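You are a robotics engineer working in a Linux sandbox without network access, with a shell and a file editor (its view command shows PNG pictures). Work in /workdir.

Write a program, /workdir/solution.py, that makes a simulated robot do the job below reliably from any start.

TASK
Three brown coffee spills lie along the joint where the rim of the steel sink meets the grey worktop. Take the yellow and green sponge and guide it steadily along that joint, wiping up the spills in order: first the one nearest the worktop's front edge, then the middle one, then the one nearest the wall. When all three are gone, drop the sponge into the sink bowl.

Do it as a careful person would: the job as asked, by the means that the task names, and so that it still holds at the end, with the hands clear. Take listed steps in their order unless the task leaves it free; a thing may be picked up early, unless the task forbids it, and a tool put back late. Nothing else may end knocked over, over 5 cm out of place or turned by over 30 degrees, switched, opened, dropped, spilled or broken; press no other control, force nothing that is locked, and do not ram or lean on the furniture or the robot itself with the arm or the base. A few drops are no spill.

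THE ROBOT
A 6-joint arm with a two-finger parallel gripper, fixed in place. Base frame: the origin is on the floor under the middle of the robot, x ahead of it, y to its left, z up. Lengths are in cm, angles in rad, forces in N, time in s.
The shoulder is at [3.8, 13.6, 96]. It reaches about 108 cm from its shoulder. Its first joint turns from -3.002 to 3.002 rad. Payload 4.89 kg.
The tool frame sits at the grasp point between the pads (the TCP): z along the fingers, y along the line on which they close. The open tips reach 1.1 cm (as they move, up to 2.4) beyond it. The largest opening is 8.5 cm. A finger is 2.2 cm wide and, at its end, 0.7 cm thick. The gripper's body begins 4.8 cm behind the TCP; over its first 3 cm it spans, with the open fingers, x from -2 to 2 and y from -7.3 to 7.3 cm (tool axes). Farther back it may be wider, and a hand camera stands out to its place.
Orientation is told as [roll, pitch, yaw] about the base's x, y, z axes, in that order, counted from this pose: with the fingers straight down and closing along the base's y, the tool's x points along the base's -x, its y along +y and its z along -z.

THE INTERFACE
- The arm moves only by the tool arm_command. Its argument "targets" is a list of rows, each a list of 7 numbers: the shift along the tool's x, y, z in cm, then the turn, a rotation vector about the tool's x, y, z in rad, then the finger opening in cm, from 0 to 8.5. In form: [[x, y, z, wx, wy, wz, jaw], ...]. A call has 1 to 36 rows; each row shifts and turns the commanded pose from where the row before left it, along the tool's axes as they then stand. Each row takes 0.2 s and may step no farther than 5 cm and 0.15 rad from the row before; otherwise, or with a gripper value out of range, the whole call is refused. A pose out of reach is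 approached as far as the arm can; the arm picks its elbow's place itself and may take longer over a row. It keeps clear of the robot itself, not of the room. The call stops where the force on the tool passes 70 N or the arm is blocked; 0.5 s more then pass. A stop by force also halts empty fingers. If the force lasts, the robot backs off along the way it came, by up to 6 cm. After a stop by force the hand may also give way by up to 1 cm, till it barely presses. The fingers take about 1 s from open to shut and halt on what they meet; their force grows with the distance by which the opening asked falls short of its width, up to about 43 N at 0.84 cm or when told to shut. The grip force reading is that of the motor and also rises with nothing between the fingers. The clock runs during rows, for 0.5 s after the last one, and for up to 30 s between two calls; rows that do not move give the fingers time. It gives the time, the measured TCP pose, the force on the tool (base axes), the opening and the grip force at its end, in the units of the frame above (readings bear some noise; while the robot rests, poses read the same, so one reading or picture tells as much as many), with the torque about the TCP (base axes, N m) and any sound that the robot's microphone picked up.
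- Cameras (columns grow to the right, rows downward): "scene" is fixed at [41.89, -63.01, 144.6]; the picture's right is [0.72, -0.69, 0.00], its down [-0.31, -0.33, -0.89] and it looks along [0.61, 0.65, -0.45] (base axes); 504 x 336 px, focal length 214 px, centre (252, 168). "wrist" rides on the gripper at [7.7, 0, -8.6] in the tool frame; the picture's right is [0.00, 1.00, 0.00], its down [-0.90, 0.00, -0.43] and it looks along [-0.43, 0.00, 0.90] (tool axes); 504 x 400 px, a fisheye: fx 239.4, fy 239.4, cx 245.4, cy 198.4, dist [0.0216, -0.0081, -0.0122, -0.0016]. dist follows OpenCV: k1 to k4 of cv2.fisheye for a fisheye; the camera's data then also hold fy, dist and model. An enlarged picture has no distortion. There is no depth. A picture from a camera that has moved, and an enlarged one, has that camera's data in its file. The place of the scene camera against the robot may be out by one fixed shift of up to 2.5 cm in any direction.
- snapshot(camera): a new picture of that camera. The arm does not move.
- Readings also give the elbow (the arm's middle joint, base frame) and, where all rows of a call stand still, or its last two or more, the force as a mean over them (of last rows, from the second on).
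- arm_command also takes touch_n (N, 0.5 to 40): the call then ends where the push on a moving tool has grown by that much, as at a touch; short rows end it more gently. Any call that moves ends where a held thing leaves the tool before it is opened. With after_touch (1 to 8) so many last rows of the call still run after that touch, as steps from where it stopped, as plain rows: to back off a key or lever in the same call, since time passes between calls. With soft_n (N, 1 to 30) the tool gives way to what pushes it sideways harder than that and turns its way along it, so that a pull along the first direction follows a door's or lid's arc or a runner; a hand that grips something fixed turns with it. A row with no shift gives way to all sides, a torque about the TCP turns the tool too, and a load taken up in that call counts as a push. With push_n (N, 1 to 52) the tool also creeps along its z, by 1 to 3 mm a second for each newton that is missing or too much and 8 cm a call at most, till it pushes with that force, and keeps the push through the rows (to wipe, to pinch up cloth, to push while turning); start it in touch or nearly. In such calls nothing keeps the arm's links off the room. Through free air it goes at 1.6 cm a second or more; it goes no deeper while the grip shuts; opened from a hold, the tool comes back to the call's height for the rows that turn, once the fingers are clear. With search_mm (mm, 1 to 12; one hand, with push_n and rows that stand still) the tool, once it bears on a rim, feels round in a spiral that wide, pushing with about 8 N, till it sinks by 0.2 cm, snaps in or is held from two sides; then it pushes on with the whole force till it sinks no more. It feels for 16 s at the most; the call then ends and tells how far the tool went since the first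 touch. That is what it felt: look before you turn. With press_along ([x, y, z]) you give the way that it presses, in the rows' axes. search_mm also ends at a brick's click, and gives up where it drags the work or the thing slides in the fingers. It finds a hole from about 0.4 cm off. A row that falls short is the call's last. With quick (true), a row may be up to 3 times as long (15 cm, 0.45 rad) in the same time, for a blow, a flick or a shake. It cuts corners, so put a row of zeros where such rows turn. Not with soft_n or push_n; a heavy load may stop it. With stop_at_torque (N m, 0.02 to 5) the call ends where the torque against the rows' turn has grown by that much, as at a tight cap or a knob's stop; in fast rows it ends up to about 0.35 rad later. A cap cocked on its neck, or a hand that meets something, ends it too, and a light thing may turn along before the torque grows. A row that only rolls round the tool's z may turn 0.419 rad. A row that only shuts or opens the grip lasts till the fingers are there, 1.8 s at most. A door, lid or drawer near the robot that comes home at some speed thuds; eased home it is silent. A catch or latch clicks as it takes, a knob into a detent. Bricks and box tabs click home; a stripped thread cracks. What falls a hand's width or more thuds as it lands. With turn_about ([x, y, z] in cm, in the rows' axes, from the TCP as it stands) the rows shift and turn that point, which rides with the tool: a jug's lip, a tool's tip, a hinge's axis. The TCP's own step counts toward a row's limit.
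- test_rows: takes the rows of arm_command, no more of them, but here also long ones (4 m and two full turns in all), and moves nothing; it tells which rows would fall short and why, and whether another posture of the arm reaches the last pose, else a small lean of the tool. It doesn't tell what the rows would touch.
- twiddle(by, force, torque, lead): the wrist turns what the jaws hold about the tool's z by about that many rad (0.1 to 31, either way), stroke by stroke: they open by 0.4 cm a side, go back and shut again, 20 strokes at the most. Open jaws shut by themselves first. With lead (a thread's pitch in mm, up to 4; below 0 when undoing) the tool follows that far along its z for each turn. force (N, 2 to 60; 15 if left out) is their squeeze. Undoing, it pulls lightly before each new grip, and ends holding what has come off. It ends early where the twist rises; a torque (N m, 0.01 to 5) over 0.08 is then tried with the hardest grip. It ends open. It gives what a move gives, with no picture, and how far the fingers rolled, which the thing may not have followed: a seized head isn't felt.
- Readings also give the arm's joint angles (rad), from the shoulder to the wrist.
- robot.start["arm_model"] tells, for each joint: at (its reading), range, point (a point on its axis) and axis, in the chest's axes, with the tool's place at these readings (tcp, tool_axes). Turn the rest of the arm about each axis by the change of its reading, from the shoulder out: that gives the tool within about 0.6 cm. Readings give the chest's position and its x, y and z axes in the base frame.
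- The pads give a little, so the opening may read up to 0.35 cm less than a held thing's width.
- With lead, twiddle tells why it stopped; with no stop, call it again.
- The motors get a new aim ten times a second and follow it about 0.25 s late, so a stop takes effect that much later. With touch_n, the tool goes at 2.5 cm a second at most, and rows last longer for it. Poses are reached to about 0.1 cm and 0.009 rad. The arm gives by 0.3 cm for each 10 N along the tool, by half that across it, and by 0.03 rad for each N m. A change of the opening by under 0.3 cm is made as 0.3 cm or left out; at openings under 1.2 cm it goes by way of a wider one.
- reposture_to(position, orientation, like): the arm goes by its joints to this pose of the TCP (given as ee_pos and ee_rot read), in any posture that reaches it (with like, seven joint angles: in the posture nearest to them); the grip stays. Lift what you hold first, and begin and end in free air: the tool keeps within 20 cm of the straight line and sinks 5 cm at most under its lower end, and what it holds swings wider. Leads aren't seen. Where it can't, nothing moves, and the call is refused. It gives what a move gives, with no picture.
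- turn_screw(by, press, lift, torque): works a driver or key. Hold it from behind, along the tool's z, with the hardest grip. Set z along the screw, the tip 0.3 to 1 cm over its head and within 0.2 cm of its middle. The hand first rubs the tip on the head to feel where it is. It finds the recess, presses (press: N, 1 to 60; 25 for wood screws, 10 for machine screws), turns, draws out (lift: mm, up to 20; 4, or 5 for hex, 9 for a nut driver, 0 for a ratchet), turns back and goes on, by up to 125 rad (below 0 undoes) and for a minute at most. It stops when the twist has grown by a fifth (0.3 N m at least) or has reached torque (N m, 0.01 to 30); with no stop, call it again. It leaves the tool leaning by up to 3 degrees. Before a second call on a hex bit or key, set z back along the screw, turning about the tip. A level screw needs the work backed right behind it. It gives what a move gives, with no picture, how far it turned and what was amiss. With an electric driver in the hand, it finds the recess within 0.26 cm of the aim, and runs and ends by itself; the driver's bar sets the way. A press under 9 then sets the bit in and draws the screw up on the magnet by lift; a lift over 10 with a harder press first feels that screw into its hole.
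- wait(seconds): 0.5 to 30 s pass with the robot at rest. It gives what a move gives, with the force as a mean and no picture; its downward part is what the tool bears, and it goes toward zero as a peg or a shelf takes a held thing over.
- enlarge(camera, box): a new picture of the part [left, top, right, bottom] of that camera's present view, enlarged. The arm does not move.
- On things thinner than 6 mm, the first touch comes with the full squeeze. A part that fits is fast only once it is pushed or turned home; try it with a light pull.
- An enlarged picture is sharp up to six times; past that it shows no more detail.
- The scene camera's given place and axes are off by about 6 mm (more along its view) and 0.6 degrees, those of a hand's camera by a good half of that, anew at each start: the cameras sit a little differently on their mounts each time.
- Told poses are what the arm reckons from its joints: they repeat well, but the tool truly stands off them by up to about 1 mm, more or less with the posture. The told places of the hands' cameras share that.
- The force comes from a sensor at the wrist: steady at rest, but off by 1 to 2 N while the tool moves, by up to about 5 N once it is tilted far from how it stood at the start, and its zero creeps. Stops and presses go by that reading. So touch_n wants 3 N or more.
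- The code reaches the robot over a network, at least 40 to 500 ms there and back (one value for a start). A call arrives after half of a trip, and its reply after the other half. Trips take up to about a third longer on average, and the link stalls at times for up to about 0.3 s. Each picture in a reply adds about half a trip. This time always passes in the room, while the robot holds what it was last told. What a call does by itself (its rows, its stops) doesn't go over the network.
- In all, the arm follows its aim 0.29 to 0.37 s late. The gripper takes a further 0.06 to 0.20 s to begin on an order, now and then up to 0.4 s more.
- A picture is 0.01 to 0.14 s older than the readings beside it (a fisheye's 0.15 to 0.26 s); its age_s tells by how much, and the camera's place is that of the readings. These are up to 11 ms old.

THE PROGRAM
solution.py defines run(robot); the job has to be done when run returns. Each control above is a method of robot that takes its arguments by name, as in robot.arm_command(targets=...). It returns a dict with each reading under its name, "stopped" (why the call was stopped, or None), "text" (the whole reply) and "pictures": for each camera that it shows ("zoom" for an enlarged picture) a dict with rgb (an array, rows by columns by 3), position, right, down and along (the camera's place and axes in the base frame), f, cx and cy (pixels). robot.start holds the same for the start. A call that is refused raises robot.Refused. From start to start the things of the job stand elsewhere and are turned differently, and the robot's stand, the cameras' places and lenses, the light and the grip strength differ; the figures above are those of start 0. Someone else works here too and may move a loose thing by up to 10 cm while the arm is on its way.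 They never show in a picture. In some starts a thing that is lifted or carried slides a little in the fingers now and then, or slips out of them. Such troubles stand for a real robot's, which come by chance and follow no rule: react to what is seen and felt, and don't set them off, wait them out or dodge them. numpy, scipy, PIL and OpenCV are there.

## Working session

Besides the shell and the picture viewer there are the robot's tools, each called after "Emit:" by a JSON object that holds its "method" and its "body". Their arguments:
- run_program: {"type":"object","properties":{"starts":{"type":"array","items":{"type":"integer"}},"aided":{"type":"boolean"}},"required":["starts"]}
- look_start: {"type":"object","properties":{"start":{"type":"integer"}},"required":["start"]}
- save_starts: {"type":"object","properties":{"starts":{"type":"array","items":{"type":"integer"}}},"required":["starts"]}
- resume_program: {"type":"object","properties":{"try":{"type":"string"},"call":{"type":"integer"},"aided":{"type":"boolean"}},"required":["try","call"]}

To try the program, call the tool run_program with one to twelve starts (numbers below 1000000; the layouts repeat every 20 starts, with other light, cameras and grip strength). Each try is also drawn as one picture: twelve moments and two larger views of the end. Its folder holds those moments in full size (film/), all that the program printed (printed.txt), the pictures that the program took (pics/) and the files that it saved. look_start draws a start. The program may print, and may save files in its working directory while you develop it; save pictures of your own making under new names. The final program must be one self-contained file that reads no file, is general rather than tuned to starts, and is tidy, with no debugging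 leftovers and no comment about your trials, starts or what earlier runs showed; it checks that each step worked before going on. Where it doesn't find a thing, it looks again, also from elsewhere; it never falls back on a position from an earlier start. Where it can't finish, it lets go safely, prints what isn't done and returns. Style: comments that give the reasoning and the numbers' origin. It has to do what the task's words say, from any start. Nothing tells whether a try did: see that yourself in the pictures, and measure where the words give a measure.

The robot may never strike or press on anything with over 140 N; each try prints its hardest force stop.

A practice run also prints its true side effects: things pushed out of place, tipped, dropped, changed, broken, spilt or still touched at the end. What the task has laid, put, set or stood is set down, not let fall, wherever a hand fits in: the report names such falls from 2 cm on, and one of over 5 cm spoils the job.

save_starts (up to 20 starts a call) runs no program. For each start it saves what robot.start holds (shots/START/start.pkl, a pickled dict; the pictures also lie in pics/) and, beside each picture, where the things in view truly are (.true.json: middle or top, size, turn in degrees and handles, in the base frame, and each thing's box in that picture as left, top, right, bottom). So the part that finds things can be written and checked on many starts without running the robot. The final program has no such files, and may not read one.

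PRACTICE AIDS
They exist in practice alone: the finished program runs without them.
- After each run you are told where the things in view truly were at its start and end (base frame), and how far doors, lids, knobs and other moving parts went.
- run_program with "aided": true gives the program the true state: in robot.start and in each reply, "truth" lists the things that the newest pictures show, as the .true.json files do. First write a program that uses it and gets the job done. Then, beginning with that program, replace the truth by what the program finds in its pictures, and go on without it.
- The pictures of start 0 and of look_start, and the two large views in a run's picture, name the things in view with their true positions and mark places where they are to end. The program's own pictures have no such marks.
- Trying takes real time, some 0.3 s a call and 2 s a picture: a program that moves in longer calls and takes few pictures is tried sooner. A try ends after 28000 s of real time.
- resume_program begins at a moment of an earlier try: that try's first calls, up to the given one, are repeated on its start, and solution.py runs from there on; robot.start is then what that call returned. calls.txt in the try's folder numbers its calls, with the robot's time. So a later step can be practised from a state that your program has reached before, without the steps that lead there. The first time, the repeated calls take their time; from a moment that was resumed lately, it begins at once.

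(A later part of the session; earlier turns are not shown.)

View /tmp/a.png

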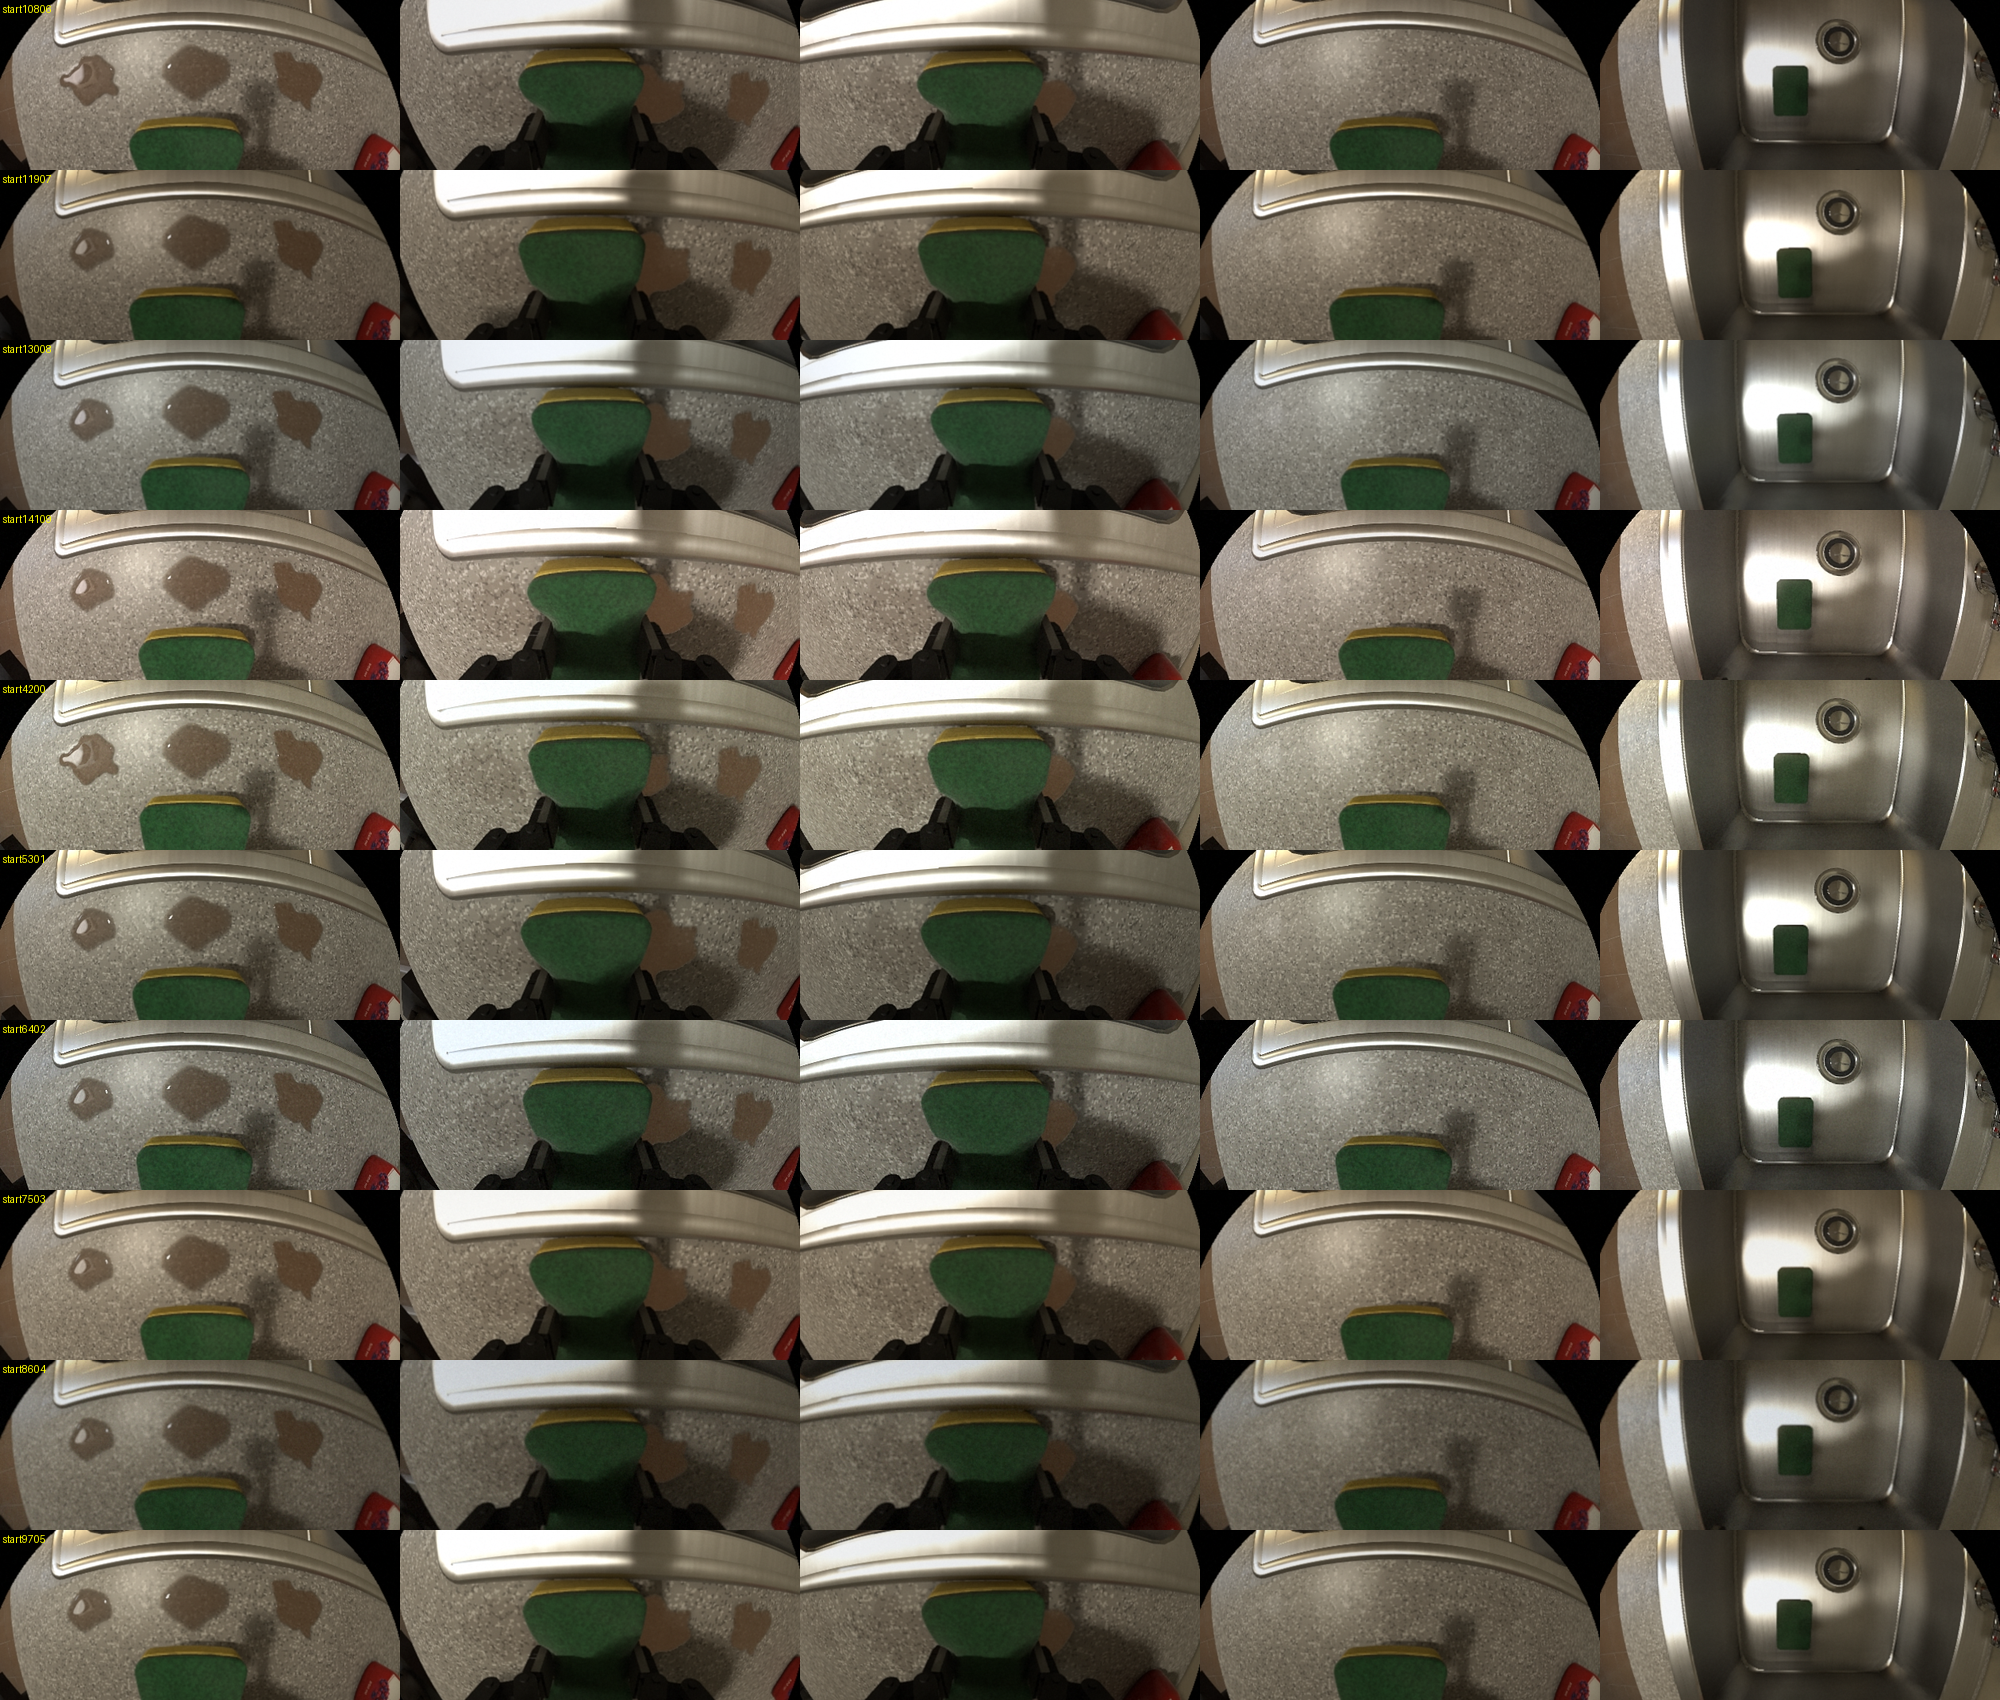

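View /tmp/b.png

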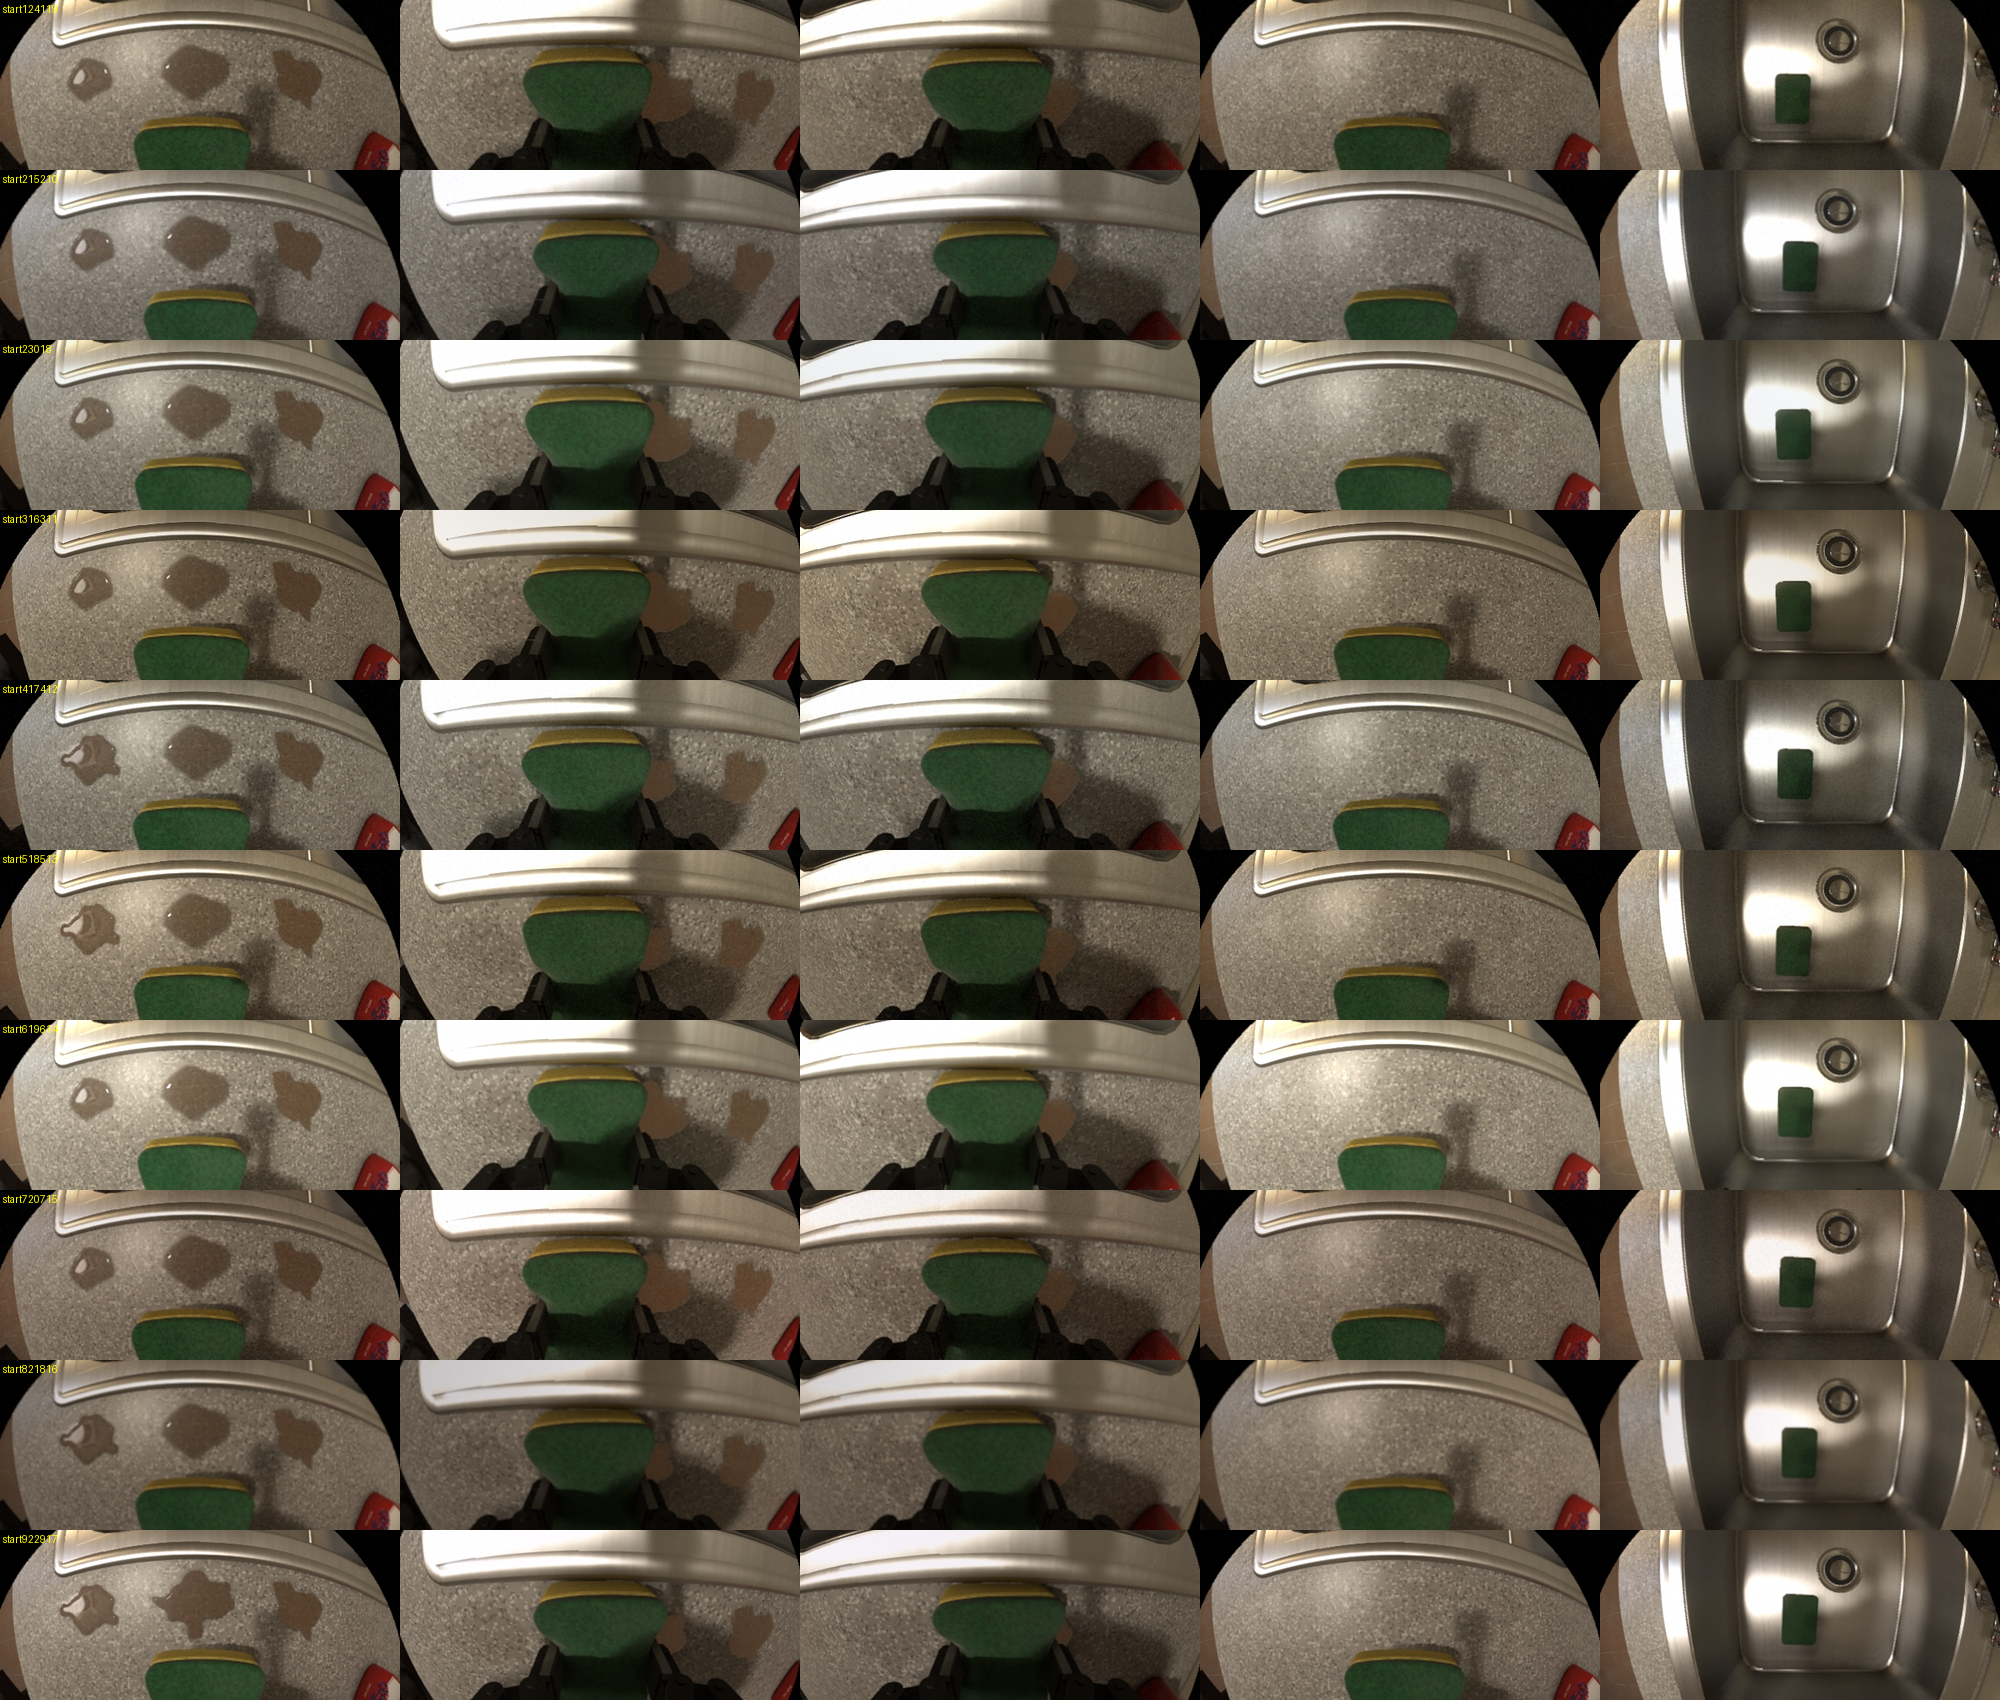

